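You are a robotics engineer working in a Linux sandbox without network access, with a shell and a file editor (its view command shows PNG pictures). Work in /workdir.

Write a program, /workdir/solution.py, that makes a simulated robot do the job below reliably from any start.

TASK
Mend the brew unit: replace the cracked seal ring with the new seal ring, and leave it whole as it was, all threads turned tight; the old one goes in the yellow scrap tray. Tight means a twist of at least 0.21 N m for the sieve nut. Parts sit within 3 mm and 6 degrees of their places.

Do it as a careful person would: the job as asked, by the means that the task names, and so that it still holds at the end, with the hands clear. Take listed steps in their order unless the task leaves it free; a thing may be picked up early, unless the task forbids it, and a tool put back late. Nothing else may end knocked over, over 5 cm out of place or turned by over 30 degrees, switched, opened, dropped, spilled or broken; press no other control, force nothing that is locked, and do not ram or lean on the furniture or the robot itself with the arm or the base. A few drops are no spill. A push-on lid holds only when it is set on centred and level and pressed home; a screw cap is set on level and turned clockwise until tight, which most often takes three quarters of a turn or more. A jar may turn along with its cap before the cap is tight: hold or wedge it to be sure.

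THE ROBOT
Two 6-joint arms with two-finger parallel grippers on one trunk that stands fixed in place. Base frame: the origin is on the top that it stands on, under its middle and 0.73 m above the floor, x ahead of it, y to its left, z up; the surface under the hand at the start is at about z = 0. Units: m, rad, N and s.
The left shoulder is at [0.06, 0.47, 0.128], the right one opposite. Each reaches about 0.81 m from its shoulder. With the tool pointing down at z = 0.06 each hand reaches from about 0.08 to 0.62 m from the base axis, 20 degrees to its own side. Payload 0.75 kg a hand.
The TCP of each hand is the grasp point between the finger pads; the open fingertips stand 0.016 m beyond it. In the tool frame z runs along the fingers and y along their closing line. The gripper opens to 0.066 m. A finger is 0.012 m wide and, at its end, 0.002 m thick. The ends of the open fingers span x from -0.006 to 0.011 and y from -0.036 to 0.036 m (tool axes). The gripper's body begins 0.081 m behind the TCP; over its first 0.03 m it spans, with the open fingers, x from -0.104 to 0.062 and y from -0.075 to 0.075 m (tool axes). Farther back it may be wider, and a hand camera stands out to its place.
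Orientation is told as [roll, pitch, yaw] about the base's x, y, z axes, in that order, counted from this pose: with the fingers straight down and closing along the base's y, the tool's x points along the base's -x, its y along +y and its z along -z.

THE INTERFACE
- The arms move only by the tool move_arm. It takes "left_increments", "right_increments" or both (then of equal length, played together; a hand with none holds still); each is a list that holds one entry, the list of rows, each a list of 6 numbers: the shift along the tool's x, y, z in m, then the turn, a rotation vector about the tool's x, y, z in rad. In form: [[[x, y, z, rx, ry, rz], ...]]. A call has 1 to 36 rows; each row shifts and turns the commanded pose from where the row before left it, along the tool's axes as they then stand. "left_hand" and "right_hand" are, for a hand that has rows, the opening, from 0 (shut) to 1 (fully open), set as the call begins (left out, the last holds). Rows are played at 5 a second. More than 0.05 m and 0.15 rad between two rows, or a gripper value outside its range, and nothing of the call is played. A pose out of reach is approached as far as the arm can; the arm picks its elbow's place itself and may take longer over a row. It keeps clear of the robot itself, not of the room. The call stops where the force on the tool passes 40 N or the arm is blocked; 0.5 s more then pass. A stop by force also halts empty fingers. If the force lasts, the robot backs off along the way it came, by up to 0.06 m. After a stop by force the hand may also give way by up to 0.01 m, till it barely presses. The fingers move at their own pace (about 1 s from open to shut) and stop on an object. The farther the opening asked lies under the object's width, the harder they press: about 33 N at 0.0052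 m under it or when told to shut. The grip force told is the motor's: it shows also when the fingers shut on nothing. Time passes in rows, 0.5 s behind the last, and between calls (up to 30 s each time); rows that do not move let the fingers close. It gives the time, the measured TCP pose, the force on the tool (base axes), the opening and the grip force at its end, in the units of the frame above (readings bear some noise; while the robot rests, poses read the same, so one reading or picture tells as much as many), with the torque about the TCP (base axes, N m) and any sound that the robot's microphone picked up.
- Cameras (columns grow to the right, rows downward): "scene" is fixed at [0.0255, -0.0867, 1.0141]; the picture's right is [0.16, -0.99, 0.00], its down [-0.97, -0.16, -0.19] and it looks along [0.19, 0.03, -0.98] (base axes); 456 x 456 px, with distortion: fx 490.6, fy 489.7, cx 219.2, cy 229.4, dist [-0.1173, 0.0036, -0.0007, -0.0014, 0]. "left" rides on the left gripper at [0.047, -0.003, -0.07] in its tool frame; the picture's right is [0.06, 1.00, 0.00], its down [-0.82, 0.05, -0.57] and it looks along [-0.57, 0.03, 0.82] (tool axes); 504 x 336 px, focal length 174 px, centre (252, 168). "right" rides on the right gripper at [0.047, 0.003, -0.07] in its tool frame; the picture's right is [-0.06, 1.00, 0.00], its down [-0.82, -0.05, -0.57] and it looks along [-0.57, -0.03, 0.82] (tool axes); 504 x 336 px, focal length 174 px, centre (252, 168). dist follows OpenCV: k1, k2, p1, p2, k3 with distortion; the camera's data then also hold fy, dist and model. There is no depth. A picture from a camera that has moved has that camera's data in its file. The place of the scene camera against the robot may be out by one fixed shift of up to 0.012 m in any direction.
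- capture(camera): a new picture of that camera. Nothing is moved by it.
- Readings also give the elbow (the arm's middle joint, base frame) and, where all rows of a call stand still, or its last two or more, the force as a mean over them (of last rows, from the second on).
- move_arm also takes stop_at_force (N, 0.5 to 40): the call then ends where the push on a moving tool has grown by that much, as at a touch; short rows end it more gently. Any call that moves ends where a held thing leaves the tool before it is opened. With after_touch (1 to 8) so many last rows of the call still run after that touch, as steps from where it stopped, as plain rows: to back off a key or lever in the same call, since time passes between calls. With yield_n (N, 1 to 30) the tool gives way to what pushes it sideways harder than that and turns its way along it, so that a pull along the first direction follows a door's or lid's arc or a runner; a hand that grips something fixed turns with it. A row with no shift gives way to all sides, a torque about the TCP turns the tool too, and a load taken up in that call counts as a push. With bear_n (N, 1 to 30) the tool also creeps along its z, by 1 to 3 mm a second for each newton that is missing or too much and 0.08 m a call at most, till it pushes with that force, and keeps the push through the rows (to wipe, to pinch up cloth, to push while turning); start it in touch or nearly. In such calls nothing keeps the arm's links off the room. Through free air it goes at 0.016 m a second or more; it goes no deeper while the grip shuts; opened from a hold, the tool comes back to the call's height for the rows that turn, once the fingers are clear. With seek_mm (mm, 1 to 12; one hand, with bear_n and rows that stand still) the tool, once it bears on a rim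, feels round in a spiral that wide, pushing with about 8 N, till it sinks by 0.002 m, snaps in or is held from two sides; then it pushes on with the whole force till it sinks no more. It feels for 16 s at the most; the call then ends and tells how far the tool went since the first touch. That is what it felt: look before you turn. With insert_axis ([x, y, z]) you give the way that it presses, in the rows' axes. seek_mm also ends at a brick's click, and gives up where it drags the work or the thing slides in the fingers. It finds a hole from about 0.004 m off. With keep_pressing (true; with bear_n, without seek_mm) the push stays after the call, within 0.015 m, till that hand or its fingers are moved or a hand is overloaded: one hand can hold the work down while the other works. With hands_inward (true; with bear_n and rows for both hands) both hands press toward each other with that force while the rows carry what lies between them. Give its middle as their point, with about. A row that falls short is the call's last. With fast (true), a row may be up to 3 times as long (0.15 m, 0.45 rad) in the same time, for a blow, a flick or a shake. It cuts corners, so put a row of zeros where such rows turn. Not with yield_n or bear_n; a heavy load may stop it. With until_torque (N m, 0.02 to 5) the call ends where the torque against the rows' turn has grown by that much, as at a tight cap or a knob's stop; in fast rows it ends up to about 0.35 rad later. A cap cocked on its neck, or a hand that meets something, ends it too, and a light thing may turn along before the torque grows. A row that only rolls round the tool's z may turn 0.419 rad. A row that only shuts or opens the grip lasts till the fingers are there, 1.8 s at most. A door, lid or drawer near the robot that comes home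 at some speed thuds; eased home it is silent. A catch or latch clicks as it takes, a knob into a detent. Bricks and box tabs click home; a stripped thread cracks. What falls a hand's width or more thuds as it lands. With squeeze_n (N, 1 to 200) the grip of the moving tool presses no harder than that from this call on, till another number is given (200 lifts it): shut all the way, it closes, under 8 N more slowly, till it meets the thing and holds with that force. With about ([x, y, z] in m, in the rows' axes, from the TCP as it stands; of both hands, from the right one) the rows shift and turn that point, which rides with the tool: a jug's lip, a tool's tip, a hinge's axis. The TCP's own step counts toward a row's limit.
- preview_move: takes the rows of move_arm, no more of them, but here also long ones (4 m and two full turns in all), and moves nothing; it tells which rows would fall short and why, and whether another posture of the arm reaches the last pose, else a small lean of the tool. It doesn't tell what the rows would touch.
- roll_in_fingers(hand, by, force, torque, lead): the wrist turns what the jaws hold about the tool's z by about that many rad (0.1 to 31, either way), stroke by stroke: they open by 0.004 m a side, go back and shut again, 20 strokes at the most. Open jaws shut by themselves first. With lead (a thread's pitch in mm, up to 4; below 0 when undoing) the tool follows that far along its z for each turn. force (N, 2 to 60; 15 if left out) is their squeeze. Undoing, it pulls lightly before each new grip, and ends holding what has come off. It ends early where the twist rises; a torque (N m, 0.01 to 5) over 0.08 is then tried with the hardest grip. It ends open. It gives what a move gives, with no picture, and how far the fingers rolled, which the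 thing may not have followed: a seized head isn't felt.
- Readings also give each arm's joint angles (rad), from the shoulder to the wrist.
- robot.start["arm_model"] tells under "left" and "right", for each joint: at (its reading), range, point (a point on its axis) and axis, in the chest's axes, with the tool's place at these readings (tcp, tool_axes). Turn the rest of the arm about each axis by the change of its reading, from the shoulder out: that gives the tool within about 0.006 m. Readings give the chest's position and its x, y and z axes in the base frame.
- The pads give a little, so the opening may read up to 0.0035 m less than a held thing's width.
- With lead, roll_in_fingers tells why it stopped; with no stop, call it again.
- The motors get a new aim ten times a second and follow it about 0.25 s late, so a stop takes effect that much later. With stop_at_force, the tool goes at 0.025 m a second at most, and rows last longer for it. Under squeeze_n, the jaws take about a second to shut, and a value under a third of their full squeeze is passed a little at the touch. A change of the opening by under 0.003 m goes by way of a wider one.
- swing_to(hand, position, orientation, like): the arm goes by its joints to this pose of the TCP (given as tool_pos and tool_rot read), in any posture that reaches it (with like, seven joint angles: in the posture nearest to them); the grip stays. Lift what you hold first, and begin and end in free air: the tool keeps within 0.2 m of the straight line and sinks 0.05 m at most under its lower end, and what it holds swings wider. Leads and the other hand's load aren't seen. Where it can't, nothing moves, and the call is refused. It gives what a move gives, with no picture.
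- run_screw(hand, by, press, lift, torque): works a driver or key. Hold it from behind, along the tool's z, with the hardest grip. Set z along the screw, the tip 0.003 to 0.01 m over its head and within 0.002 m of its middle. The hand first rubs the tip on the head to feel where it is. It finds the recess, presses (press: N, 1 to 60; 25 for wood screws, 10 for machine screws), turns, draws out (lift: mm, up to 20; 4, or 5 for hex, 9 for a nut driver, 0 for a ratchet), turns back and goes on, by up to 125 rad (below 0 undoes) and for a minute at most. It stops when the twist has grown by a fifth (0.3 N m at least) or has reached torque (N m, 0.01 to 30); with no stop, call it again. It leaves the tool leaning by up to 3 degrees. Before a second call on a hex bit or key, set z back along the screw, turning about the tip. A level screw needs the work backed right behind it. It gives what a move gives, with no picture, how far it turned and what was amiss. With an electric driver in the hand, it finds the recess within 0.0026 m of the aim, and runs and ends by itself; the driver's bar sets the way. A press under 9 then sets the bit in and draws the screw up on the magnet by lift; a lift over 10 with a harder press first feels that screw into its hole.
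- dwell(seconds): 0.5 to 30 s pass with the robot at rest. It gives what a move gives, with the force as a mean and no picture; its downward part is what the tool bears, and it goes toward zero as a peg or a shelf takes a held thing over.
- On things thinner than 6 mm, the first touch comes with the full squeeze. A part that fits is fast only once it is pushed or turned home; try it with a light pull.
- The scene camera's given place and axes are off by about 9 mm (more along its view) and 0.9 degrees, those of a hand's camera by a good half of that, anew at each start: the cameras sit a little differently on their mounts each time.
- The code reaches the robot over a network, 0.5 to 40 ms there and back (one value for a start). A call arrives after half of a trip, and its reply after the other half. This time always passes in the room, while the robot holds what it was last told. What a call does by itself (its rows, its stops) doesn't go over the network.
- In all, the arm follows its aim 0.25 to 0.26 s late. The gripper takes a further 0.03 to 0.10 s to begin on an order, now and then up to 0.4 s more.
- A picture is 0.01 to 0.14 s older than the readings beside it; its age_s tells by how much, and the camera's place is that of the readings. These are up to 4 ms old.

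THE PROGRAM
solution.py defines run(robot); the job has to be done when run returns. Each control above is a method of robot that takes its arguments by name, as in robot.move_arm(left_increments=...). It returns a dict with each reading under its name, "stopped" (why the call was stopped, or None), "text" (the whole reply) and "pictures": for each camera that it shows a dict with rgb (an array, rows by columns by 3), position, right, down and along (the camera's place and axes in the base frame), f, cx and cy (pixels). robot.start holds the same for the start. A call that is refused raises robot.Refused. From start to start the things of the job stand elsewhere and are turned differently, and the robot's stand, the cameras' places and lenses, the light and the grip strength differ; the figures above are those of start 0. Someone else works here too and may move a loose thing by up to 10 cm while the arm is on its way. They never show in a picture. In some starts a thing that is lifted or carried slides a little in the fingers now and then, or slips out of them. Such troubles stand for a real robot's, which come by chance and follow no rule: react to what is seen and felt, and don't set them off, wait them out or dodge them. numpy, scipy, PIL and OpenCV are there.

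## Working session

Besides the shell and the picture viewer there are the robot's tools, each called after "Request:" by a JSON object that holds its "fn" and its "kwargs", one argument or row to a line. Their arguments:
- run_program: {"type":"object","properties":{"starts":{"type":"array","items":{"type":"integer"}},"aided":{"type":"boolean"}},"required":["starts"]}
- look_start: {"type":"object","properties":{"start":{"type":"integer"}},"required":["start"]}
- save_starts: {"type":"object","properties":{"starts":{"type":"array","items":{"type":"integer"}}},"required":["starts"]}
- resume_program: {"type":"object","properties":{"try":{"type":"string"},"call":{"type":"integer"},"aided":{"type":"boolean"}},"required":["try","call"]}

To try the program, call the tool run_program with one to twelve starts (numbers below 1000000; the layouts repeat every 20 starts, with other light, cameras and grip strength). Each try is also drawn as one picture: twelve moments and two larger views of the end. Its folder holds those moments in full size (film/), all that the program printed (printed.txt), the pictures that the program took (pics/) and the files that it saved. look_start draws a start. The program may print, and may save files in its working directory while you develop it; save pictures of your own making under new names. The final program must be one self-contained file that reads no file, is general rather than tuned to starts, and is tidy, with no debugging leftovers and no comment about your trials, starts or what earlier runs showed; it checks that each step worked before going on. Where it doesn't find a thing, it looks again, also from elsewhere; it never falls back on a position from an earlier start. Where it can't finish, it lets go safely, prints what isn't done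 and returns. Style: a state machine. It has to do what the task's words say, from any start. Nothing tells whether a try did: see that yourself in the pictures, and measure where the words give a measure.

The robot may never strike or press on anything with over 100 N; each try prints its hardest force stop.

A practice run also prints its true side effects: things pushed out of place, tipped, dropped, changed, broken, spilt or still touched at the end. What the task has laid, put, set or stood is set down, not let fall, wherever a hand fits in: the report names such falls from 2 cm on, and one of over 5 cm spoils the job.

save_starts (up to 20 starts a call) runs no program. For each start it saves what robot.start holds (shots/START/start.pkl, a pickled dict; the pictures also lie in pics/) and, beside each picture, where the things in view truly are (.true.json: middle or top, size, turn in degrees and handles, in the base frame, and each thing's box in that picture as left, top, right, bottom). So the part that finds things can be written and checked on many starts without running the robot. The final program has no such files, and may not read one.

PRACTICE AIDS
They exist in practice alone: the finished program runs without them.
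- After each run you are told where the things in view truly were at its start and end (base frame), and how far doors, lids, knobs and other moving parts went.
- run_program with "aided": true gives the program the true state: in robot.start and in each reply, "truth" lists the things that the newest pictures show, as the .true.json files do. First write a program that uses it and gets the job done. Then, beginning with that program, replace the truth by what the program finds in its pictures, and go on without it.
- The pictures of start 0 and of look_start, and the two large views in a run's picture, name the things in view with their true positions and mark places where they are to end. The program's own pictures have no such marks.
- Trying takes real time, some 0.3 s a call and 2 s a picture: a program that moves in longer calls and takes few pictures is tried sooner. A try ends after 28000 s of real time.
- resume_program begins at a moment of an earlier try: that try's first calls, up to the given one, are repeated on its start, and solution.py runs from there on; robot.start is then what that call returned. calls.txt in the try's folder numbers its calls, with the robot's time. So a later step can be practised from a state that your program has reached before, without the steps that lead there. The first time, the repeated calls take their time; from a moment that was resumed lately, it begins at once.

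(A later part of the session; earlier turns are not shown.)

```bash
cd /workdir; ls runs runs/003*; cat runs/003*/printed.txt
```

```text
runs:
002_start0
003_start0

runs/003_start0:
calls.txt
film
film.png
log.pkl
pics
printed.txt
solution.py
/workdir/runs/003_start0
zero 0.9 [0.2732, 0.0928, 0.2753] [0.012, 0.009, -0.005] [1.056, 0.305, 0.0, 1.0, 0.002, 1.852, 1.049] [-0.9, 1.24, -1.42] [-0.18, 0.0, -0.01] None
zero 1.9 [0.2732, 0.0928, 0.2754] [0.012, 0.009, -0.005] [1.056, 0.305, 0.0, 1.0, 0.002, 1.852, 1.049] [-0.91, 1.73, -1.99] [-0.16, -0.04, -0.05] None
down 3.4 [0.2372, 0.0946, 0.1819] [0.025, 0.014, -0.007] [1.129, 0.215, 0.0, 1.447, 0.002, 1.508, 1.121] [5.96, -11.68, 2.27] [0.17, 0.15, -0.05] None
zero 4.4 [0.2371, 0.0947, 0.1819] [0.025, 0.014, -0.007] [1.129, 0.213, 0.0, 1.449, 0.002, 1.508, 1.121] [5.81, -12.03, 2.45] [0.18, 0.15, -0.01] None
zero 5.3 [0.2371, 0.0948, 0.182] [0.024, 0.012, -0.007] [1.129, 0.213, 0.0, 1.449, 0.002, 1.508, 1.121] [5.6, -11.23, 2.43] [0.17, 0.13, -0.02] None
zero 6.3 [0.237, 0.0949, 0.182] [0.024, 0.012, -0.007] [1.129, 0.213, 0.0, 1.449, 0.002, 1.508, 1.121] [5.33, -10.81, 1.88] [0.12, 0.16, -0.01] None
ax0+1 7.5 [0.2359, 0.0943, 0.1818] [0.025, 0.012, -0.005] [1.133, 0.213, 0.0, 1.449, 0.002, 1.508, 1.126] [5.81, -10.37, 1.73] [0.09, 0.05, 0.02] None
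ax0+1 8.6 [0.2337, 0.0935, 0.182] [0.024, 0.012, -0.007] [1.138, 0.211, 0.0, 1.45, 0.002, 1.508, 1.129] [5.89, -11.47, 2.57] [0.13, 0.11, -0.01] None
ax0+1 9.8 [0.2318, 0.0937, 0.1819] [0.025, 0.012, -0.005] [1.141, 0.208, 0.0, 1.454, 0.002, 1.506, 1.134] [5.21, -10.91, 1.74] [0.11, 0.13, -0.04] None
ax0+1 11.0 [0.2305, 0.0931, 0.1815] [0.023, 0.012, -0.005] [1.145, 0.208, 0.0, 1.457, 0.002, 1.503, 1.138] [5.77, -11.88, 2.42] [0.2, 0.09, 0.0] None
ax0+1 12.1 [0.2281, 0.0924, 0.1817] [0.025, 0.012, -0.005] [1.152, 0.208, 0.0, 1.457, 0.002, 1.503, 1.145] [5.6, -11.45, 2.13] [0.12, 0.1, -0.01] None
ax0+1 13.3 [0.2266, 0.0924, 0.1814] [0.025, 0.012, -0.005] [1.155, 0.206, 0.0, 1.461, 0.002, 1.503, 1.148] [4.96, -10.11, 1.15] [-0.1, 0.05, 0.0] None
ax0-1 14.5 [0.2266, 0.0925, 0.1815] [0.025, 0.012, -0.005] [1.155, 0.206, 0.0, 1.461, 0.002, 1.503, 1.148] [4.12, -8.54, 1.2] [0.07, 0.1, -0.01] None
ax0-1 15.6 [0.2266, 0.0926, 0.1816] [0.025, 0.012, -0.005] [1.154, 0.204, 0.0, 1.461, 0.002, 1.503, 1.148] [1.19, -4.72, -0.18] [0.19, 0.14, 0.0] None
ax0-1 16.8 [0.2287, 0.0935, 0.1814] [0.023, 0.012, -0.005] [1.148, 0.204, 0.0, 1.461, 0.002, 1.503, 1.143] [-0.19, -1.18, -1.45] [0.1, 0.06, 0.01] None
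ax0-1 18.0 [0.2302, 0.0938, 0.182] [0.023, 0.012, -0.005] [1.145, 0.204, 0.0, 1.461, 0.002, 1.503, 1.14] [0.15, -1.16, -0.84] [0.1, 0.06, 0.03] None
ax0-1 19.1 [0.2318, 0.0947, 0.1821] [0.023, 0.011, -0.005] [1.141, 0.204, 0.0, 1.461, 0.002, 1.503, 1.134] [-2.3, 4.27, -4.33] [-0.06, 0.0, 0.01] None
ax0-1 20.3 [0.2342, 0.0944, 0.1842] [0.017, 0.009, -0.007] [1.136, 0.204, 0.0, 1.454, 0.002, 1.504, 1.129] [-3.6, 6.68, -4.27] [-0.2, -0.08, 0.01] None
ax0-1 21.5 [0.2359, 0.0951, 0.1843] [0.017, 0.009, -0.007] [1.131, 0.204, 0.0, 1.454, 0.002, 1.504, 1.124] [-2.66, 4.73, -3.4] [-0.22, -0.03, 0.03] None
ax0-1 22.6 [0.2379, 0.0959, 0.1844] [0.016, 0.009, -0.005] [1.127, 0.204, 0.0, 1.452, 0.002, 1.504, 1.121] [-3.66, 6.83, -3.36] [-0.03, 0.06, 0.02] None
ax0-1 23.8 [0.2397, 0.0954, 0.1867] [0.012, 0.007, -0.005] [1.122, 0.204, 0.0, 1.445, 0.002, 1.506, 1.117] [-4.84, 9.02, -4.08] [-0.19, -0.02, 0.01] None
ax0-1 25.0 [0.2416, 0.0956, 0.1861] [0.012, 0.007, -0.005] [1.119, 0.208, 0.0, 1.442, 0.002, 1.506, 1.114] [-5.01, 9.26, -3.96] [-0.13, -0.04, 0.03] None
ax0-1 26.1 [0.243, 0.0952, 0.1862] [0.012, 0.007, -0.005] [1.115, 0.209, 0.0, 1.438, 0.002, 1.508, 1.11] [-4.56, 9.64, -3.91] [-0.2, -0.03, 0.02] None
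ax0-1 27.3 [0.245, 0.0949, 0.1867] [0.012, 0.007, -0.005] [1.112, 0.213, 0.0, 1.433, 0.002, 1.51, 1.105] [-5.15, 9.44, -4.07] [-0.21, -0.09, -0.01] None
ax0+1 28.5 [0.2451, 0.0948, 0.1869] [0.01, 0.007, -0.005] [1.112, 0.213, 0.0, 1.431, 0.002, 1.51, 1.105] [-5.09, 9.09, -3.8] [-0.16, -0.06, 0.03] None
ax0+1 29.6 [0.2447, 0.0945, 0.1869] [0.01, 0.007, -0.005] [1.114, 0.213, 0.0, 1.431, 0.002, 1.51, 1.107] [-0.89, 2.29, -0.27] [-0.05, 0.04, -0.03] None
ax0+1 30.8 [0.2436, 0.0941, 0.1867] [0.012, 0.007, -0.005] [1.115, 0.213, 0.0, 1.431, 0.002, 1.511, 1.11] [1.24, -1.45, 0.45] [-0.05, 0.01, 0.0] None
ax0+1 32.0 [0.2423, 0.0934, 0.1868] [0.012, 0.007, -0.005] [1.119, 0.213, 0.0, 1.431, 0.002, 1.511, 1.114] [2.6, -4.58, 2.07] [-0.01, 0.04, -0.02] None
ax0+1 33.1 [0.2402, 0.0928, 0.1867] [0.012, 0.007, -0.005] [1.124, 0.213, 0.0, 1.431, 0.002, 1.511, 1.119] [2.18, -3.57, 2.07] [-0.01, 0.02, -0.01] None
ax0+1 34.3 [0.2382, 0.093, 0.1846] [0.018, 0.009, -0.005] [1.129, 0.213, 0.0, 1.438, 0.002, 1.51, 1.122] [3.67, -7.84, 2.49] [0.06, 0.06, 0.01] None
ax1+1 35.5 [0.2374, 0.0944, 0.1826] [0.023, 0.011, -0.005] [1.129, 0.213, 0.0, 1.445, 0.002, 1.508, 1.122] [5.36, -11.2, 2.91] [0.19, 0.09, 0.0] None
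ax1+1 36.6 [0.2367, 0.0964, 0.1804] [0.024, 0.012, -0.005] [1.129, 0.208, 0.0, 1.461, 0.002, 1.501, 1.122] [5.67, -12.06, 2.92] [0.23, 0.08, 0.0] None
ax1+1 37.8 [0.2358, 0.0985, 0.1801] [0.025, 0.012, -0.007] [1.129, 0.201, 0.0, 1.471, 0.002, 1.497, 1.121] [5.43, -12.15, 2.45] [0.21, 0.12, 0.04] None
ax1+1 39.0 [0.2366, 0.0995, 0.1806] [0.025, 0.012, -0.005] [1.126, 0.197, 0.0, 1.475, 0.002, 1.496, 1.119] [5.56, -12.26, 2.73] [0.19, 0.12, 0.03] None
ax1+1 40.1 [0.2369, 0.1025, 0.1809] [0.023, 0.012, -0.005] [1.122, 0.188, 0.0, 1.485, 0.002, 1.494, 1.115] [4.83, -10.76, 2.25] [0.1, 0.08, -0.01] None
ax1+1 41.3 [0.2367, 0.1044, 0.1814] [0.025, 0.012, -0.005] [1.121, 0.182, 0.0, 1.494, 0.002, 1.494, 1.114] [5.53, -11.59, 2.4] [0.16, 0.09, 0.03] None
ax1-1 42.5 [0.2367, 0.1045, 0.1815] [0.023, 0.012, -0.005] [1.121, 0.182, 0.0, 1.494, 0.002, 1.494, 1.114] [1.58, -3.76, -1.74] [-0.04, -0.02, -0.04] None
ax1-1 43.6 [0.2368, 0.1044, 0.1822] [0.021, 0.01, -0.006] [1.121, 0.182, 0.0, 1.492, 0.002, 1.494, 1.114] [-1.57, 3.81, -4.86] [-0.21, -0.1, -0.03] None
ax1-1 44.8 [0.2373, 0.1025, 0.1856] [0.014, 0.007, -0.005] [1.121, 0.182, 0.0, 1.48, 0.002, 1.496, 1.115] [-3.53, 7.87, -4.57] [-0.2, -0.08, 0.0] None
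ax1-1 46.0 [0.2368, 0.1004, 0.1862] [0.011, 0.005, -0.005] [1.124, 0.183, 0.0, 1.475, 0.002, 1.496, 1.119] [-3.92, 9.71, -4.27] [-0.21, -0.07, -0.02] None
ax1-1 47.1 [0.2374, 0.0985, 0.1859] [0.011, 0.005, -0.005] [1.126, 0.19, 0.0, 1.466, 0.002, 1.497, 1.119] [-3.98, 10.02, -3.95] [-0.22, -0.1, -0.02] None
ax1-1 48.3 [0.2379, 0.0956, 0.1863] [0.012, 0.005, -0.005] [1.127, 0.201, 0.0, 1.45, 0.002, 1.504, 1.121] [-4.36, 9.79, -4.04] [-0.18, -0.08, 0.02] None
ax1-1 49.5 [0.2373, 0.0934, 0.1869] [0.012, 0.005, -0.005] [1.131, 0.206, 0.0, 1.442, 0.002, 1.508, 1.124] [-4.31, 10.02, -4.27] [-0.18, -0.12, 0.02] None
ax1-1 50.6 [0.2368, 0.0908, 0.1872] [0.012, 0.005, -0.007] [1.134, 0.215, 0.0, 1.429, 0.002, 1.511, 1.127] [-4.36, 10.06, -4.15] [-0.19, -0.07, 0.01] None
ax1-1 51.8 [0.2372, 0.0901, 0.1867] [0.012, 0.005, -0.005] [1.134, 0.216, 0.0, 1.426, 0.0, 1.513, 1.127] [-4.23, 10.26, -3.96] [-0.18, -0.04, 0.02] None
ax1-1 53.0 [0.2376, 0.0882, 0.1864] [0.012, 0.005, -0.007] [1.134, 0.223, 0.0, 1.419, 0.0, 1.513, 1.127] [-4.38, 10.01, -4.08] [-0.21, -0.03, -0.02] None
ax1-1 54.1 [0.2369, 0.0864, 0.1857] [0.012, 0.005, -0.007] [1.138, 0.229, 0.0, 1.412, 0.0, 1.515, 1.131] [-4.57, 9.98, -4.09] [-0.19, -0.09, 0.02] None
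ax1-1 55.3 [0.2376, 0.0846, 0.186] [0.012, 0.005, -0.005] [1.14, 0.236, 0.0, 1.401, 0.0, 1.518, 1.133] [-4.28, 10.21, -4.03] [-0.22, -0.08, -0.02] None
ax1+1 56.5 [0.2374, 0.0845, 0.1861] [0.012, 0.005, -0.005] [1.14, 0.236, 0.0, 1.401, 0.0, 1.518, 1.133] [0.5, -0.2, 0.47] [-0.01, 0.01, -0.03] None
ax1+1 57.6 [0.2372, 0.0848, 0.1857] [0.014, 0.007, -0.005] [1.14, 0.236, 0.0, 1.403, 0.0, 1.518, 1.133] [3.22, -6.96, 2.34] [-0.03, 0.01, -0.02] None
ax1+1 58.8 [0.2362, 0.0867, 0.1823] [0.023, 0.01, -0.005] [1.14, 0.236, 0.0, 1.415, 0.0, 1.517, 1.133] [4.87, -10.82, 2.53] [0.12, 0.1, -0.01] None
ax1+1 60.0 [0.2358, 0.0877, 0.1808] [0.025, 0.012, -0.005] [1.14, 0.234, 0.0, 1.422, 0.0, 1.513, 1.133] [5.38, -12.53, 2.66] [0.16, 0.09, 0.03] None
ax1+1 61.1 [0.2352, 0.0896, 0.1802] [0.026, 0.012, -0.007] [1.14, 0.227, 0.0, 1.433, 0.0, 1.51, 1.131] [5.84, -12.73, 2.58] [0.19, 0.12, -0.01] None
ax1+1 62.3 [0.2356, 0.092, 0.1803] [0.024, 0.012, -0.007] [1.136, 0.22, 0.0, 1.443, 0.0, 1.506, 1.127] [5.36, -12.58, 2.7] [0.16, 0.08, 0.04] None
ax2+1 63.5 [0.2358, 0.092, 0.1795] [0.024, 0.012, -0.007] [1.136, 0.22, 0.0, 1.447, 0.0, 1.501, 1.127] [5.59, -12.36, 2.49] [0.19, 0.1, 0.01] None
ax2+1 64.6 [0.236, 0.0914, 0.1787] [0.021, 0.01, -0.007] [1.136, 0.22, 0.0, 1.45, 0.0, 1.496, 1.127] [4.99, -10.56, 2.43] [0.17, 0.1, -0.03] None
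ax2+1 65.8 [0.2358, 0.0921, 0.1772] [0.021, 0.01, -0.007] [1.136, 0.218, 0.0, 1.456, 0.0, 1.491, 1.127] [4.04, -9.55, 2.5] [0.15, 0.1, 0.0] None
ax2+1 67.0 [0.2363, 0.0918, 0.1763] [0.019, 0.009, -0.007] [1.134, 0.218, 0.0, 1.459, 0.0, 1.485, 1.127] [3.71, -9.42, 2.99] [0.17, 0.09, 0.0] None
ax2+1 68.1 [0.2366, 0.0925, 0.1736] [0.019, 0.009, -0.007] [1.133, 0.218, 0.0, 1.47, 0.0, 1.477, 1.126] [4.02, -9.61, 3.16] [0.2, 0.09, 0.02] None
ax2+1 69.3 [0.2366, 0.0928, 0.1716] [0.019, 0.009, -0.007] [1.133, 0.218, 0.0, 1.477, 0.0, 1.47, 1.126] [3.82, -9.15, 2.75] [0.21, 0.1, 0.01] None
ax2-1 70.5 [0.2366, 0.0928, 0.1717] [0.019, 0.009, -0.007] [1.133, 0.218, 0.0, 1.477, 0.0, 1.47, 1.126] [1.78, -3.83, -1.1] [-0.2, -0.05, -0.01] None
ax2-1 71.6 [0.2364, 0.0942, 0.1719] [0.025, 0.012, -0.007] [1.133, 0.216, 0.0, 1.477, 0.0, 1.477, 1.126] [0.91, -2.13, -2.67] [-0.18, -0.08, 0.0] None
ax2-1 72.8 [0.2362, 0.0947, 0.1723] [0.026, 0.012, -0.007] [1.133, 0.216, 0.0, 1.475, 0.0, 1.48, 1.126] [0.99, -1.84, -4.0] [-0.19, -0.08, 0.0] None
ax2-1 74.0 [0.2354, 0.0953, 0.1734] [0.029, 0.014, -0.007] [1.133, 0.216, 0.0, 1.471, 0.0, 1.487, 1.126] [0.03, 0.02, -5.31] [-0.22, -0.05, -0.03] None
ax2-1 75.1 [0.2357, 0.0944, 0.1767] [0.028, 0.012, -0.007] [1.133, 0.216, 0.0, 1.463, 0.0, 1.494, 1.126] [-0.44, 1.56, -5.23] [-0.18, -0.08, -0.01] None
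ax2-1 76.3 [0.2355, 0.0951, 0.1778] [0.03, 0.014, -0.007] [1.133, 0.215, 0.0, 1.459, 0.0, 1.501, 1.126] [-0.29, -0.08, -5.33] [-0.14, -0.11, -0.01] None
ax2-1 77.5 [0.2356, 0.0951, 0.18] [0.03, 0.014, -0.007] [1.133, 0.215, 0.0, 1.452, 0.0, 1.508, 1.126] [-0.41, 0.51, -5.52] [-0.21, -0.07, 0.0] None
ax2-1 78.6 [0.2357, 0.0948, 0.1814] [0.03, 0.014, -0.007] [1.133, 0.215, 0.0, 1.449, 0.0, 1.511, 1.126] [0.56, -1.59, -4.44] [-0.19, -0.11, -0.01] None
ax2-1 79.8 [0.2357, 0.095, 0.1837] [0.03, 0.014, -0.007] [1.133, 0.213, 0.0, 1.442, 0.0, 1.52, 1.126] [-0.18, -0.1, -5.65] [-0.21, -0.09, -0.01] None
ax2-1 81.0 [0.2358, 0.0945, 0.1859] [0.028, 0.014, -0.007] [1.133, 0.213, 0.0, 1.435, 0.0, 1.525, 1.126] [-0.74, 1.43, -5.04] [-0.21, -0.08, -0.02] None
ax2-1 82.1 [0.2359, 0.0942, 0.1881] [0.028, 0.012, -0.007] [1.133, 0.213, 0.0, 1.428, 0.0, 1.532, 1.126] [-0.82, 1.57, -5.03] [-0.21, -0.07, 0.0] None
ax2-1 83.3 [0.2356, 0.095, 0.1892] [0.031, 0.014, -0.007] [1.133, 0.213, 0.0, 1.424, 0.0, 1.539, 1.126] [-0.23, 0.57, -5.26] [-0.2, -0.12, -0.03] None
ax2+1 84.5 [0.2357, 0.0948, 0.1895] [0.029, 0.014, -0.007] [1.133, 0.213, 0.0, 1.424, 0.0, 1.538, 1.126] [0.64, -1.98, -2.03] [0.16, 0.1, 0.02] None
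ax2+1 85.6 [0.2358, 0.0943, 0.1897] [0.026, 0.012, -0.007] [1.133, 0.211, 0.0, 1.424, 0.0, 1.536, 1.126] [1.9, -3.98, -0.46] [0.2, 0.11, -0.03] None
ax2+1 86.8 [0.2366, 0.0932, 0.1897] [0.021, 0.01, -0.007] [1.133, 0.211, 0.0, 1.424, 0.0, 1.529, 1.126] [3.66, -7.6, 2.33] [0.19, 0.08, -0.01] None
ax2+1 88.0 [0.2369, 0.0924, 0.1886] [0.016, 0.007, -0.007] [1.133, 0.211, 0.0, 1.428, 0.0, 1.52, 1.126] [3.74, -7.85, 3.66] [0.19, 0.11, -0.03] None
ax2+1 89.2 [0.2366, 0.0927, 0.1869] [0.018, 0.008, -0.007] [1.133, 0.211, 0.0, 1.435, 0.0, 1.517, 1.126] [3.42, -7.63, 3.53] [0.18, 0.11, -0.01] None
ax2+1 90.3 [0.2366, 0.0927, 0.1854] [0.016, 0.007, -0.007] [1.133, 0.211, 0.0, 1.44, 0.0, 1.508, 1.126] [3.82, -7.7, 3.61] [0.19, 0.09, -0.01] None
```

```bash
mkdir -p /workdir/dev; cd /workdir; cat > dev/base.py <<'E'
import numpy as np, cv2, pickle
from scipy.spatial.transform import Rotation as Ro
np.set_printoptions(precision=4,suppress=True,linewidth=200)
R0=np.diag([-1,1,-1.])
def rot(v): return cv2.Rodrigues(np.asarray(v,float))[0]
def unrot(R): return Ro.from_matrix(R).as_rotvec()
def pose(p=(0,0,0),R=np.eye(3)):
    T=np.eye(4); T[:3,:3]=R; T[:3,3]=p; return T
def inv(T): return pose(-T[:3,:3].T@T[:3,3],T[:3,:3].T)
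def tool(p,rpy=(0,0,0)): return pose(p,Ro.from_euler('xyz',rpy).as_matrix()@R0)
def rpy(T): return Ro.from_matrix(T[:3,:3]@R0).as_euler('xyz')
def app(T,P): return np.asarray(P)@T[:3,:3].T+T[:3,3]
def campose(c):
    R=np.array([c['right'],c['down'],c['along']]).T
    u,_,vt=np.linalg.svd(R)
    return pose(c['position'],u@vt)
J=[0,1,3,4,5,6]
class Kin:
    def __init__(s,start,h):
        m=start['arm_model'][h]
        s.at=np.array(m['at'])[J]; s.ax=np.array(m['axis'])[J]; s.ax/=np.linalg.norm(s.ax,axis=1)[:,None]
        s.pt=np.array(m['point'])[J]+[0,0,0.128]; s.rng=np.array(m['range'])[J]
        u,_,vt=np.linalg.svd(np.array(m['tool_axes']).T)
        s.T0=pose(np.array(m['tcp'])+[0,0,0.128],u@vt)
    def fk(s,q,jac=False):
        T=np.eye(4); A=[];P=[]
        for a,p,d in zip(s.ax,s.pt,q-s.at):
            A.append(T[:3,:3]@a); P.append(app(T,p))
            R=rot(a*d); T=T@pose(p-R@p,R)
        T=T@s.T0
        if not jac: return T
        A=np.array(A);P=np.array(P)
        return T,np.vstack([np.cross(A,T[:3,3]-P).T,A.T])
    def ik(s,G,q):
        q=q.copy()
        for i in range(40):
            T,Jm=s.fk(q,True); e=np.r_[G[:3,3]-T[:3,3],unrot(G[:3,:3]@T[:3,:3].T)]
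            if np.abs(e).max()<1e-5: return q
            dq=Jm.T@np.linalg.solve(Jm@Jm.T+1e-5*np.eye(6),e)
            q=np.clip(q+dq*min(1,0.4/np.abs(dq).max()),s.rng[:,0],s.rng[:,1])
        return None
def rows_of(path):
    out=[]
    for A,B in zip(path[:-1],path[1:]):
        D=inv(A)@B; out.append([float(x) for x in np.r_[D[:3,3],unrot(D[:3,:3])]])
    return out
def line(A,B,step=0.03,turn=0.12):
    w=unrot(B[:3,:3]@A[:3,:3].T); d=B[:3,3]-A[:3,3]
    n=max(1,int(np.ceil(max(np.linalg.norm(d)/step,np.linalg.norm(w)/turn))))
    return [pose(A[:3,3]+d*k/n,rot(w*k/n)@A[:3,:3]) for k in range(1,n+1)]
class Arm:
    def __init__(s,robot,h,log,start=None):
        s.robot=robot; s.h=h; s.r=robot.start; s.kin=Kin(start or robot.start,h); s.cmd=s.T(); s.log=log
    def T(s): return tool(s.r[s.h+'_tool_pos'],s.r[s.h+'_tool_rot'])
    def q(s): return np.array(s.r[s.h+'_joint angles'])[J]
    def play(s,path,hand=None,**k):
        rows=rows_of([s.cmd]+path)
        if hand is not None: k[s.h+'_hand']=hand
        for i in range(0,len(rows),36):
            s.r=s.robot.move_arm(**{s.h+'_increments':[rows[i:i+36]]},**k)
            if s.r['stopped']: print('STOP',s.r['stopped']); break
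        s.cmd=path[-1]
        return s.r
    def dither(s,G,amps=(1.5,1.3,1.1,0.9,0.7,0.5),hold=2,band=np.array([.004,.011,.008,.003,.003,.003])):
        q=s.kin.ik(G,s.q())
        if q is None: print('no ik'); return [G,G]
        out=[]
        for i,a in enumerate(amps): out+=[s.kin.fk(q+band*[1,-1,1,1,-1,1]*a*(-1)**i)]*hold
        return out+[G]*3
    def go(s,G,settle=True,step=0.03,**k):
        return s.play(line(s.cmd,G,step)+(s.dither(G) if settle else [G,G]),**k)
    def pic(s,tag='',cam=None):
        c=s.robot.capture(camera=cam or s.h); p=c['pictures'][cam or s.h]
        s.log.append(dict(tag=tag,h=s.h,r=s.r,pic=p,cmd=s.cmd.copy(),truth=c.get('truth')))
        return p
    def show(s,tag):
        r=s.r;h=s.h;T=s.T()
        print(tag,r['t'],r[h+'_tool_pos'],'err',(T[:3,3]-s.cmd[:3,3]).round(4)*1000,(unrot(T[:3,:3]@s.cmd[:3,:3].T)*1000).round(0),'F',r.get(h+'_mean force',r[h+'_force']),r[h+'_wrist_torque'],'w',r[h+'_width'],r[h+'_finger_force'])
E
cat > solution.py <<'E'
import sys; sys.path.insert(0,'/workdir/dev')
from base import *
def run(robot):
    log=[]
    L=Arm(robot,'left',log); R=Arm(robot,'right',log)
    n=np.array([t for t in robot.start['truth'] if t['name']=='sieve nut'][0]['centre']); n[2]=0
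    R.go(tool([0.2,-0.35,0.28])); R.show('R')
    for w in (0.5,0.25,1):
        R.play([R.cmd],hand=w); R.pic('w')
    L.go(tool(n+[-0.04,0,0.28])); L.show('L')
    for w in (0.5,0.25,1):
        L.play([L.cmd],hand=w); L.pic('w')
    for p,a in [([-0.04,-0.04,0.24],[0,0,0]),([-0.04,0.04,0.2],[0,0,0]),([-0.02,0,0.17],[0,0,0]),([0,0,0.16],[0,0,0]),([0,0,0.17],[0,0,-0.7]),([0,0,0.17],[0,0,-1.5]),([0,0.08,0.2],[0,0,-1.5]),([-0.02,0.14,0.1],[0,0,-1.5]),([-0.02,0.18,0.06],[0,0,-1.5]),([-0.08,0.14,0.1],[0,0,-0.9]),([-0.1,0.05,0.15],[0,0,-0.3]),([-0.1,-0.05,0.15],[0,0,0.3]),([-0.04,-0.08,0.2],[0,0,0.8]),([0,0,0.18],[0,0,0.8]),([-0.02,0,0.18],[0,0.4,0]),([0,0,0.18],[0.3,0,0]),([0,0,0.18],[-0.3,0,0]),([0,0,0.17],[0,0,0])]:
        L.go(tool(n+p,a)); L.show(str(p)+str(a)); L.pic('v')
    pickle.dump((robot.start,log),open('log.pkl','wb'))
E
```

```text
(no output)
```

Request:
{"fn": "run_program", "kwargs": {
  "starts": [0,3,16,8],
  "aided": true
}}

```text
start 0: the program ran to its end; ended at 96 s after 50 calls; force stops 0; side effects: none; picture: runs/004_start0/film.png
truly, at the start (base frame, m): new seal ring middle [0.178, -0.146, 0.004], turned 31.0 degrees; shower sieve middle [0.26, 0.09, 0.105], turned -90.0 degrees; sieve nut middle [0.26, 0.09, 0.118], turned -90.0 degrees; cracked seal ring middle [0.26, 0.09, 0.096], turned -90.0 degrees; yellow scrap tray top [0.299, -0.226, 0.004], turned -71.0 degrees; scrap tray middle [0.299, -0.226, 0.013], turned -71.0 degrees; leaflet middle [0.547, 0.077, 0.133], turned -86.0 degrees
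truly, at the end (base frame, m): new seal ring middle [0.178, -0.146, 0.004], turned 31.0 degrees; shower sieve middle [0.26, 0.09, 0.105], turned -90.0 degrees; sieve nut middle [0.26, 0.09, 0.118], turned -90.0 degrees; cracked seal ring middle [0.26, 0.09, 0.096], turned -90.0 degrees; yellow scrap tray top [0.299, -0.226, 0.004], turned -71.0 degrees; leaflet middle [0.547, 0.077, 0.133], turned -86.0 degrees; scrap tray middle [0.299, -0.226, 0.013], turned -71.0 degrees
8 0.0
[-0.04, 0.04, 0.2][0, 0, 0] 24.2 [0.2198, 0.1313, 0.198] err [-0.2  1.3 -2. ] [ 5.  4. -3.] F [-1.51, 3.31, -3.72] [-0.22, -0.01, 0.02] w 0.0658 0.1
[-0.02, 0, 0.17][0, 0, 0] 28.1 [0.239, 0.0897, 0.17] err [-1.  -0.3  0. ] [ 2. -0. -5.] F [-0.68, 0.86, -0.57] [-0.03, 0.07, -0.04] w 0.0658 0.2
[0, 0, 0.16][0, 0, 0] 31.9 [0.2608, 0.0902, 0.1581] err [ 0.8  0.2 -1.9] [ 5.  2. -0.] F [1.15, -1.96, -0.61] [-0.02, 0.0, -0.04] w 0.0658 0.0
[0, 0, 0.17][0, 0, -0.7] 36.7 [0.2616, 0.0905, 0.1672] err [ 1.6  0.5 -2.8] [ 4. -0. -3.] F [-0.15, 1.22, -1.32] [-0.24, 0.0, 0.0] w 0.0658 0.2
[0, 0, 0.17][0, 0, -1.5] 41.6 [0.2604, 0.0898, 0.1682] err [ 0.4 -0.2 -1.8] [ 7.  1. -1.] F [0.0, 0.18, -1.48] [0.07, 0.02, -0.02] w 0.0658 0.0
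[0, 0.08, 0.2][0, 0, -1.5] 45.8 [0.2605, 0.171, 0.2001] err [0.5 1.  0.1] [ 5.  2. -1.] F [-0.1, -0.36, -0.97] [0.28, 0.04, -0.02] w 0.0658 0.1
[-0.02, 0.14, 0.1][0, 0, -1.5] 50.2 [0.2398, 0.2305, 0.0997] err [-0.2  0.5 -0.3] [ 0.  0. -3.] F [-0.01, -0.22, -1.67] [0.0, 0.0, 0.0] w 0.0658 0.1
[-0.02, 0.18, 0.06][0, 0, -1.5] 54.2 [0.2406, 0.2705, 0.061] err [0.6 0.5 1. ] [-2.  3.  1.] F [-0.46, -0.56, -0.94] [0.15, -0.01, -0.05] w 0.0658 0.1
[-0.08, 0.14, 0.1][0, 0, -0.9] 58.7 [0.1806, 0.2285, 0.1002] err [ 0.6 -1.5  0.2] [-2. -4.  1.] F [1.78, -3.41, -1.09] [-0.08, 0.09, 0.04] w 0.0658 0.2
[-0.1, 0.05, 0.15][0, 0, -0.3] 63.3 [0.1611, 0.1415, 0.1495] err [ 1.1  1.5 -0.5] [ 4. -3.  0.] F [-1.69, 4.56, -3.04] [-0.16, -0.15, -0.04] w 0.0658 0.1
[-0.1, -0.05, 0.15][0, 0, 0.3] 68.0 [0.162, 0.0397, 0.148] err [ 2.  -0.3 -2. ] [ 6. -7.  2.] F [1.46, -7.06, 1.84] [0.23, -0.01, -0.01] w 0.0658 0.0
[-0.04, -0.08, 0.2][0, 0, 0.8] 72.6 [0.221, 0.0107, 0.1994] err [ 1.   0.7 -0.6] [ 9. -1.  1.] F [-3.68, 11.57, -5.04] [-0.24, 0.02, -0.01] w 0.0658 0.0
[0, 0, 0.18][0, 0, 0.8] 77.0 [0.2603, 0.0897, 0.1779] err [ 0.3 -0.3 -2.1] [ 4. -1. -1.] F [-0.1, -0.02, -1.37] [-0.16, -0.08, -0.01] w 0.0658 0.0
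[-0.02, 0, 0.18][0, 0.4, 0] 82.2 [0.2428, 0.0894, 0.1776] err [ 2.8 -0.6 -2.4] [4. 1. 3.] F [3.29, -4.69, 0.28] [-0.05, -0.1, 0.07] w 0.0658 0.1
[0, 0, 0.18][0.3, 0, 0] 86.7 [0.2607, 0.0894, 0.177] err [ 0.7 -0.6 -3. ] [ 6.  4. -4.] F [3.44, -8.4, 2.22] [0.13, 0.12, 0.04] w 0.0658 0.2
[0, 0, 0.18][-0.3, 0, 0] 91.5 [0.2607, 0.0901, 0.1783] err [ 0.7  0.1 -1.7] [ 3. -2.  2.] F [2.61, -4.0, 1.84] [0.2, 0.03, -0.07] w 0.0658 0.1
[0, 0, 0.17][0, 0, 0] 95.7 [0.2594, 0.0911, 0.1686] err [-0.6  1.1 -1.4] [4. 5. 2.] F [-1.44, 2.97, -2.35] [-0.23, -0.03, 0.0] w 0.0658 0.1

start 3: the program ran to its end; ended at 96 s after 50 calls; force stops 0; side effects: none; picture: runs/004_start3/film.png
truly, at the start (base frame, m): new seal ring middle [0.16, -0.044, 0.004], turned 23.0 degrees; shower sieve middle [0.31, 0.09, 0.105], turned -90.0 degrees; sieve nut middle [0.31, 0.09, 0.118], turned -90.0 degrees; cracked seal ring middle [0.31, 0.09, 0.096], turned -90.0 degrees; yellow scrap tray top [0.323, -0.271, 0.004], turned -78.0 degrees; scrap tray middle [0.323, -0.271, 0.013], turned -78.0 degrees; leaflet middle [0.611, 0.132, 0.133], turned -96.0 degrees
truly, at the end (base frame, m): new seal ring middle [0.16, -0.044, 0.004], turned 23.0 degrees; shower sieve middle [0.31, 0.09, 0.105], turned -90.0 degrees; sieve nut middle [0.31, 0.09, 0.118], turned -90.0 degrees; cracked seal ring middle [0.31, 0.09, 0.096], turned -90.0 degrees; yellow scrap tray top [0.323, -0.271, 0.004], turned -78.0 degrees; leaflet middle [0.611, 0.132, 0.133], turned -96.0 degrees; scrap tray middle [0.323, -0.271, 0.013], turned -78.0 degrees
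 0.1
[-0.04, 0.04, 0.2][0, 0, 0] 24.6 [0.2691, 0.1293, 0.199] err [-0.9 -0.7 -1. ] [ 4.  3. -4.] F [-2.38, 3.62, -3.29] [-0.17, 0.0, -0.01] w 0.0659 0.0
[-0.02, 0, 0.17][0, 0, 0] 28.5 [0.2895, 0.0895, 0.1683] err [-0.5 -0.5 -1.7] [ 2. -0. -1.] F [0.78, -1.61, -0.58] [-0.18, -0.03, 0.04] w 0.0659 0.0
[0, 0, 0.16][0, 0, 0] 32.3 [0.3102, 0.0902, 0.1572] err [ 0.2  0.2 -2.8] [10.  7. -0.] F [-1.14, 1.98, -2.83] [-0.26, -0.08, 0.01] w 0.0659 0.0
[0, 0, 0.17][0, 0, -0.7] 37.1 [0.3105, 0.0898, 0.1699] err [ 0.5 -0.2 -0.1] [ 3.  1. -0.] F [-1.45, 2.11, -1.42] [-0.14, 0.01, -0.01] w 0.0659 0.0
[0, 0, 0.17][0, 0, -1.5] 42.1 [0.3096, 0.0891, 0.1689] err [-0.4 -0.9 -1.1] [ 4.  4. -3.] F [0.51, -0.87, 0.6] [0.12, 0.16, 0.0] w 0.0659 0.1
[0, 0.08, 0.2][0, 0, -1.5] 46.3 [0.3094, 0.1694, 0.1985] err [-0.6 -0.6 -1.5] [-0.  2.  1.] F [0.38, -0.53, -1.25] [-0.13, -0.08, 0.01] w 0.0659 0.1
[-0.02, 0.14, 0.1][0, 0, -1.5] 50.7 [0.2898, 0.2297, 0.0991] err [-0.2 -0.3 -0.9] [ 2.  2. -3.] F [1.19, -1.7, -0.74] [0.18, 0.1, -0.05] w 0.0659 0.1
[-0.02, 0.18, 0.06][0, 0, -1.5] 54.7 [0.2897, 0.2685, 0.0601] err [-0.3 -1.5  0.1] [-4.  5.  1.] F [2.15, -1.76, -2.39] [-0.08, -0.03, 0.05] w 0.0659 0.0
[-0.08, 0.14, 0.1][0, 0, -0.9] 59.2 [0.2298, 0.2298, 0.1013] err [-0.2 -0.2  1.3] [-4. -1.  1.] F [0.53, -0.18, -0.4] [0.16, 0.17, 0.05] w 0.0659 0.0
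[-0.1, 0.05, 0.15][0, 0, -0.3] 63.8 [0.21, 0.1399, 0.1494] err [ 0.  -0.1 -0.6] [5. 0. 2.] F [-0.39, 1.12, -2.24] [-0.17, -0.08, -0.01] w 0.0659 0.0
[-0.1, -0.05, 0.15][0, 0, 0.3] 68.6 [0.212, 0.0397, 0.1489] err [ 2.  -0.3 -1.1] [ 7. -1.  2.] F [-0.56, 2.13, -1.16] [0.22, 0.18, -0.03] w 0.0659 0.0
[-0.04, -0.08, 0.2][0, 0, 0.8] 73.2 [0.2707, 0.0096, 0.202] err [ 0.7 -0.4  2. ] [4. 1. 3.] F [-5.71, 12.81, -5.55] [-0.21, -0.15, 0.01] w 0.0659 0.0
[0, 0, 0.18][0, 0, 0.8] 77.6 [0.3103, 0.0889, 0.1793] err [ 0.3 -1.1 -0.7] [4. 1. 0.] F [2.49, -4.36, 1.18] [0.07, 0.08, 0.02] w 0.0659 0.0
[-0.02, 0, 0.18][0, 0.4, 0] 82.8 [0.2903, 0.0905, 0.1808] err [0.3 0.5 0.8] [-0.  3.  2.] F [-4.72, 5.2, -2.52] [-0.02, -0.12, 0.02] w 0.0659 0.0
[0, 0, 0.18][0.3, 0, 0] 87.4 [0.3106, 0.0894, 0.1797] err [ 0.6 -0.6 -0.3] [5. 2. 4.] F [-0.72, 1.13, -0.61] [-0.01, 0.03, -0.03] w 0.0659 0.0
[0, 0, 0.18][-0.3, 0, 0] 92.2 [0.3105, 0.0904, 0.1779] err [ 0.5  0.4 -2.1] [ 5.  9. -0.] F [0.22, 0.06, -1.83] [-0.15, -0.1, 0.05] w 0.0659 0.1
[0, 0, 0.17][0, 0, 0] 96.3 [0.3097, 0.09, 0.1688] err [-0.3  0.  -1.2] [11.  7.  2.] F [-3.44, 5.37, -3.5] [0.08, 0.01, 0.02] w 0.0659 0.0

start 16: the program ran to its end; ended at 96 s after 50 calls; force stops 0; side effects: none; picture: runs/004_start16/film.png
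truly, at the start (base frame, m): new seal ring middle [0.179, -0.128, 0.004], turned 125.0 degrees; shower sieve middle [0.26, 0.14, 0.105], turned -90.0 degrees; sieve nut middle [0.26, 0.14, 0.118], turned -90.0 degrees; cracked seal ring middle [0.26, 0.14, 0.096], turned -90.0 degrees; yellow scrap tray top [0.347, -0.2, 0.004], turned -71.0 degrees; leaflet middle [0.532, 0.147, 0.133], turned -81.0 degrees; scrap tray middle [0.347, -0.2, 0.013], turned -71.0 degrees
truly, at the end (base frame, m): new seal ring middle [0.179, -0.128, 0.004], turned 125.0 degrees; shower sieve middle [0.26, 0.14, 0.105], turned -90.0 degrees; sieve nut middle [0.26, 0.14, 0.118], turned -90.0 degrees; cracked seal ring middle [0.26, 0.14, 0.096], turned -90.0 degrees; yellow scrap tray top [0.347, -0.2, 0.004], turned -71.0 degrees; leaflet middle [0.532, 0.147, 0.133], turned -81.0 degrees; scrap tray middle [0.347, -0.2, 0.013], turned -71.0 degrees
56 0.0
[-0.04, 0.04, 0.2][0, 0, 0] 24.7 [0.2197, 0.1806, 0.199] err [-0.3  0.6 -1. ] [-0. -2. -3.] F [0.29, -1.13, -1.49] [-0.15, -0.09, -0.01] w 0.0656 0.1
[-0.02, 0, 0.17][0, 0, 0] 28.6 [0.2406, 0.1411, 0.1682] err [ 0.6  1.1 -1.8] [ 7. -0. -2.] F [-1.51, 2.48, -3.39] [-0.27, -0.09, 0.04] w 0.0656 0.0
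[0, 0, 0.16][0, 0, 0] 32.4 [0.2599, 0.14, 0.159] err [-0.1  0.  -1. ] [ 5. -0. -5.] F [0.79, -1.41, -1.14] [-0.11, -0.15, 0.02] w 0.0656 0.1
[0, 0, 0.17][0, 0, -0.7] 37.1 [0.2597, 0.141, 0.1689] err [-0.3  1.  -1.1] [ 6.  1. -0.] F [-2.96, 3.98, -4.12] [-0.26, -0.11, 0.02] w 0.0656 0.0
[0, 0, 0.17][0, 0, -1.5] 42.1 [0.2597, 0.1402, 0.1686] err [-0.3  0.2 -1.4] [ 5. -2. -1.] F [-2.37, 3.24, -3.23] [-0.25, -0.15, -0.02] w 0.0656 0.1
[0, 0.08, 0.2][0, 0, -1.5] 46.2 [0.2611, 0.2211, 0.1985] err [ 1.1  1.1 -1.5] [4. 0. 3.] F [0.35, -0.56, -0.42] [-0.01, -0.09, -0.01] w 0.0656 0.1
[-0.02, 0.14, 0.1][0, 0, -1.5] 50.5 [0.2394, 0.2811, 0.1002] err [-0.6  1.1  0.2] [0. 0. 1.] F [0.53, 0.31, -1.46] [-0.17, -0.06, 0.04] w 0.0656 0.1
[-0.02, 0.18, 0.06][0, 0, -1.5] 54.5 [0.2393, 0.32, 0.0601] err [-0.7  0.   0.1] [-3. -2.  0.] F [-2.51, 1.65, 0.01] [0.01, 0.07, 0.04] w 0.0656 0.1
[-0.08, 0.14, 0.1][0, 0, -0.9] 59.0 [0.1804, 0.2811, 0.1] err [0.4 1.1 0. ] [ 1. -6. -1.] F [-1.45, 1.9, -0.63] [-0.03, 0.02, 0.03] w 0.0656 0.1
[-0.1, 0.05, 0.15][0, 0, -0.3] 63.5 [0.1604, 0.1912, 0.1483] err [ 0.4  1.2 -1.7] [ 6. -6.  1.] F [-0.32, 1.13, -2.13] [-0.13, 0.02, -0.01] w 0.0656 0.0
[-0.1, -0.05, 0.15][0, 0, 0.3] 68.3 [0.1614, 0.09, 0.1472] err [ 1.4 -0.  -2.8] [ 7. -7. -5.] F [1.25, -4.03, 0.03] [0.04, -0.02, 0.0] w 0.0656 0.1
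[-0.04, -0.08, 0.2][0, 0, 0.8] 72.8 [0.2205, 0.0605, 0.1971] err [ 0.5  0.5 -2.9] [ 6. -3. -1.] F [-1.4, 4.05, -2.89] [-0.29, -0.07, 0.02] w 0.0656 0.0
[0, 0, 0.18][0, 0, 0.8] 77.1 [0.2595, 0.141, 0.1784] err [-0.5  1.  -1.6] [ 4.  0. -3.] F [-2.95, 3.59, -3.37] [-0.25, -0.21, 0.0] w 0.0656 0.0
[-0.02, 0, 0.18][0, 0.4, 0] 82.3 [0.2409, 0.1401, 0.1777] err [ 0.9  0.1 -2.3] [5. 2. 0.] F [-0.67, 0.53, -2.16] [-0.18, -0.16, 0.08] w 0.0656 0.1
[0, 0, 0.18][0.3, 0, 0] 86.8 [0.2615, 0.1404, 0.1781] err [ 1.5  0.4 -1.9] [7. 0. 7.] F [2.14, -3.78, 0.82] [0.13, 0.05, 0.01] w 0.0656 0.0
[0, 0, 0.18][-0.3, 0, 0] 91.5 [0.2601, 0.1408, 0.1781] err [ 0.1  0.8 -1.9] [ 5.  3. -0.] F [-1.84, 2.37, -3.39] [-0.26, -0.09, 0.08] w 0.0656 0.1
[0, 0, 0.17][0, 0, 0] 95.7 [0.2618, 0.1422, 0.1681] err [ 1.8  2.2 -1.9] [5. 2. 2.] F [0.0, 1.56, -1.71] [-0.07, -0.08, 0.03] w 0.0656 0.1

start 8: the program ran to its end; ended at 97 s after 50 calls; force stops 0; side effects: none; picture: runs/004_start8/film.png
truly, at the start (base frame, m): new seal ring middle [0.16, -0.091, 0.004], turned -34.0 degrees; shower sieve middle [0.31, 0.14, 0.105], turned -90.0 degrees; sieve nut middle [0.31, 0.14, 0.118], turned -90.0 degrees; cracked seal ring middle [0.31, 0.14, 0.096], turned -90.0 degrees; yellow scrap tray top [0.398, -0.08, 0.004], turned -89.0 degrees; scrap tray middle [0.398, -0.08, 0.013], turned -89.0 degrees; leaflet middle [0.641, 0.208, 0.133], turned -87.0 degrees
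truly, at the end (base frame, m): new seal ring middle [0.16, -0.091, 0.004], turned -34.0 degrees; shower sieve middle [0.31, 0.14, 0.105], turned -90.0 degrees; sieve nut middle [0.31, 0.14, 0.118], turned -90.0 degrees; cracked seal ring middle [0.31, 0.14, 0.096], turned -90.0 degrees; yellow scrap tray top [0.398, -0.08, 0.004], turned -89.0 degrees; scrap tray middle [0.398, -0.08, 0.013], turned -89.0 degrees; leaflet middle [0.641, 0.208, 0.133], turned -87.0 degrees
0.18, 0.0] w 0.0655 0.0
[-0.04, 0.04, 0.2][0, 0, 0] 25.2 [0.2708, 0.181, 0.1984] err [ 0.8  1.  -1.6] [9. 3. 2.] F [-0.65, 1.29, -2.57] [-0.2, -0.1, 0.01] w 0.0655 0.0
[-0.02, 0, 0.17][0, 0, 0] 29.2 [0.2906, 0.1409, 0.1681] err [ 0.6  0.9 -1.9] [ 5.  2. -0.] F [0.91, -0.95, -0.13] [0.25, 0.07, 0.0] w 0.0655 0.1
[0, 0, 0.16][0, 0, 0] 33.0 [0.3109, 0.1398, 0.1584] err [ 0.9 -0.2 -1.6] [ 5.  3. -2.] F [-0.9, 0.71, -1.18] [-0.07, -0.18, 0.0] w 0.0655 0.1
[0, 0, 0.17][0, 0, -0.7] 37.8 [0.3105, 0.1403, 0.1674] err [ 0.5  0.3 -2.6] [10.  4. -2.] F [1.55, -1.77, 0.21] [0.14, 0.25, -0.02] w 0.0655 0.1
[0, 0, 0.17][0, 0, -1.5] 42.7 [0.311, 0.1409, 0.1685] err [ 1.   0.9 -1.5] [7. 1. 1.] F [-2.56, 3.44, -2.37] [-0.29, -0.11, 0.02] w 0.0655 0.1
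[0, 0.08, 0.2][0, 0, -1.5] 46.9 [0.3096, 0.2203, 0.1987] err [-0.4  0.3 -1.3] [ 3.  5. -3.] F [-0.68, 0.88, -1.91] [-0.2, -0.12, 0.04] w 0.0655 0.0
[-0.02, 0.14, 0.1][0, 0, -1.5] 51.3 [0.2903, 0.2807, 0.1006] err [0.3 0.7 0.6] [-2.  5. -1.] F [0.26, 0.32, 0.51] [0.2, 0.16, -0.06] w 0.0655 0.1
[-0.02, 0.18, 0.06][0, 0, -1.5] 55.3 [0.2903, 0.3199, 0.0602] err [ 0.3 -0.1  0.2] [-4.  7.  1.] F [1.27, -0.99, -0.12] [0.16, 0.15, -0.03] w 0.0655 0.1
[-0.08, 0.14, 0.1][0, 0, -0.9] 59.9 [0.2308, 0.2796, 0.1002] err [ 0.8 -0.4  0.2] [-3.  0. -0.] F [1.94, -2.25, -0.61] [0.03, -0.08, -0.05] w 0.0655 0.0
[-0.1, 0.05, 0.15][0, 0, -0.3] 64.4 [0.2105, 0.1909, 0.1499] err [ 0.5  0.9 -0.1] [3. 2. 3.] F [-1.53, 2.74, -1.17] [-0.04, 0.02, 0.03] w 0.0655 0.1
[-0.1, -0.05, 0.15][0, 0, 0.3] 69.2 [0.2113, 0.0897, 0.1474] err [ 1.3 -0.3 -2.6] [7. 0. 4.] F [2.27, -5.26, 0.83] [0.05, 0.11, -0.02] w 0.0655 0.0
[-0.04, -0.08, 0.2][0, 0, 0.8] 73.8 [0.2722, 0.0602, 0.1995] err [ 2.2  0.2 -0.5] [8. 2. 3.] F [0.11, -0.22, 0.78] [0.1, 0.07, 0.02] w 0.0655 0.2
[0, 0, 0.18][0, 0, 0.8] 78.2 [0.3108, 0.1409, 0.1779] err [ 0.8  0.9 -2.1] [11.  7.  0.] F [-2.61, 3.2, -3.58] [-0.2, -0.08, 0.01] w 0.0655 0.2
[-0.02, 0, 0.18][0, 0.4, 0] 83.4 [0.2908, 0.1404, 0.1794] err [ 0.8  0.4 -0.6] [7. 3. 2.] F [-4.85, 4.97, -3.12] [-0.11, -0.2, 0.0] w 0.0655 0.1
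[0, 0, 0.18][0.3, 0, 0] 87.9 [0.3119, 0.1394, 0.1799] err [ 1.9 -0.6 -0.1] [4. 0. 0.] F [-1.7, 3.09, -1.52] [-0.13, 0.01, -0.05] w 0.0655 0.1
[0, 0, 0.18][-0.3, 0, 0] 92.7 [0.3103, 0.1419, 0.1782] err [ 0.3  1.9 -1.8] [10.  7.  2.] F [-1.03, 1.86, -2.6] [0.05, 0.15, 0.0] w 0.0655 0.1
[0, 0, 0.17][0, 0, 0] 96.9 [0.3108, 0.1407, 0.1681] err [ 0.8  0.7 -1.9] [9. 9. 4.] F [-0.47, -0.22, -0.78] [0.21, 0.09, 0.03] w 0.0655 0.0
```

```bash
cd /workdir; cat > dev/sheet.py <<'E'
import sys,pickle,cv2,numpy as np
def sheet(ims,cols,out,scale=1):
    ims=[cv2.resize(i,None,fx=scale,fy=scale,interpolation=cv2.INTER_CUBIC if scale>1 else cv2.INTER_AREA) if scale!=1 else i for i in ims]
    H=max(i.shape[0] for i in ims);W=max(i.shape[1] for i in ims)
    rows=(len(ims)+cols-1)//cols
    S=np.zeros((rows*H,cols*W,3),np.uint8)
    for k,i in enumerate(ims): S[k//cols*H:k//cols*H+i.shape[0],k%cols*W:k%cols*W+i.shape[1]]=i
    cv2.imwrite(out,S[...,::-1])
def lab(im,t):
    im=np.ascontiguousarray(im).copy(); cv2.putText(im,t,(3,im.shape[0]-5),0,0.45,(0,0,0),3); cv2.putText(im,t,(3,im.shape[0]-5),0,0.45,(0,255,0),1); return im
if __name__=='__main__':
    st,log=pickle.load(open(sys.argv[1]+'/log.pkl','rb'))
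    idx=eval(sys.argv[2]) if len(sys.argv)>2 and sys.argv[2] else range(len(log))
    sheet([lab(log[i]['pic']['rgb'],f"{i} {log[i]['tag']}") for i in idx if i<len(log)],int(sys.argv[3]) if len(sys.argv)>3 else 4,'/workdir/v/s.png',float(sys.argv[4]) if len(sys.argv)>4 else 1)
E
python3 dev/sheet.py runs/004_start0 "" 4
```

```text
(no output)
```

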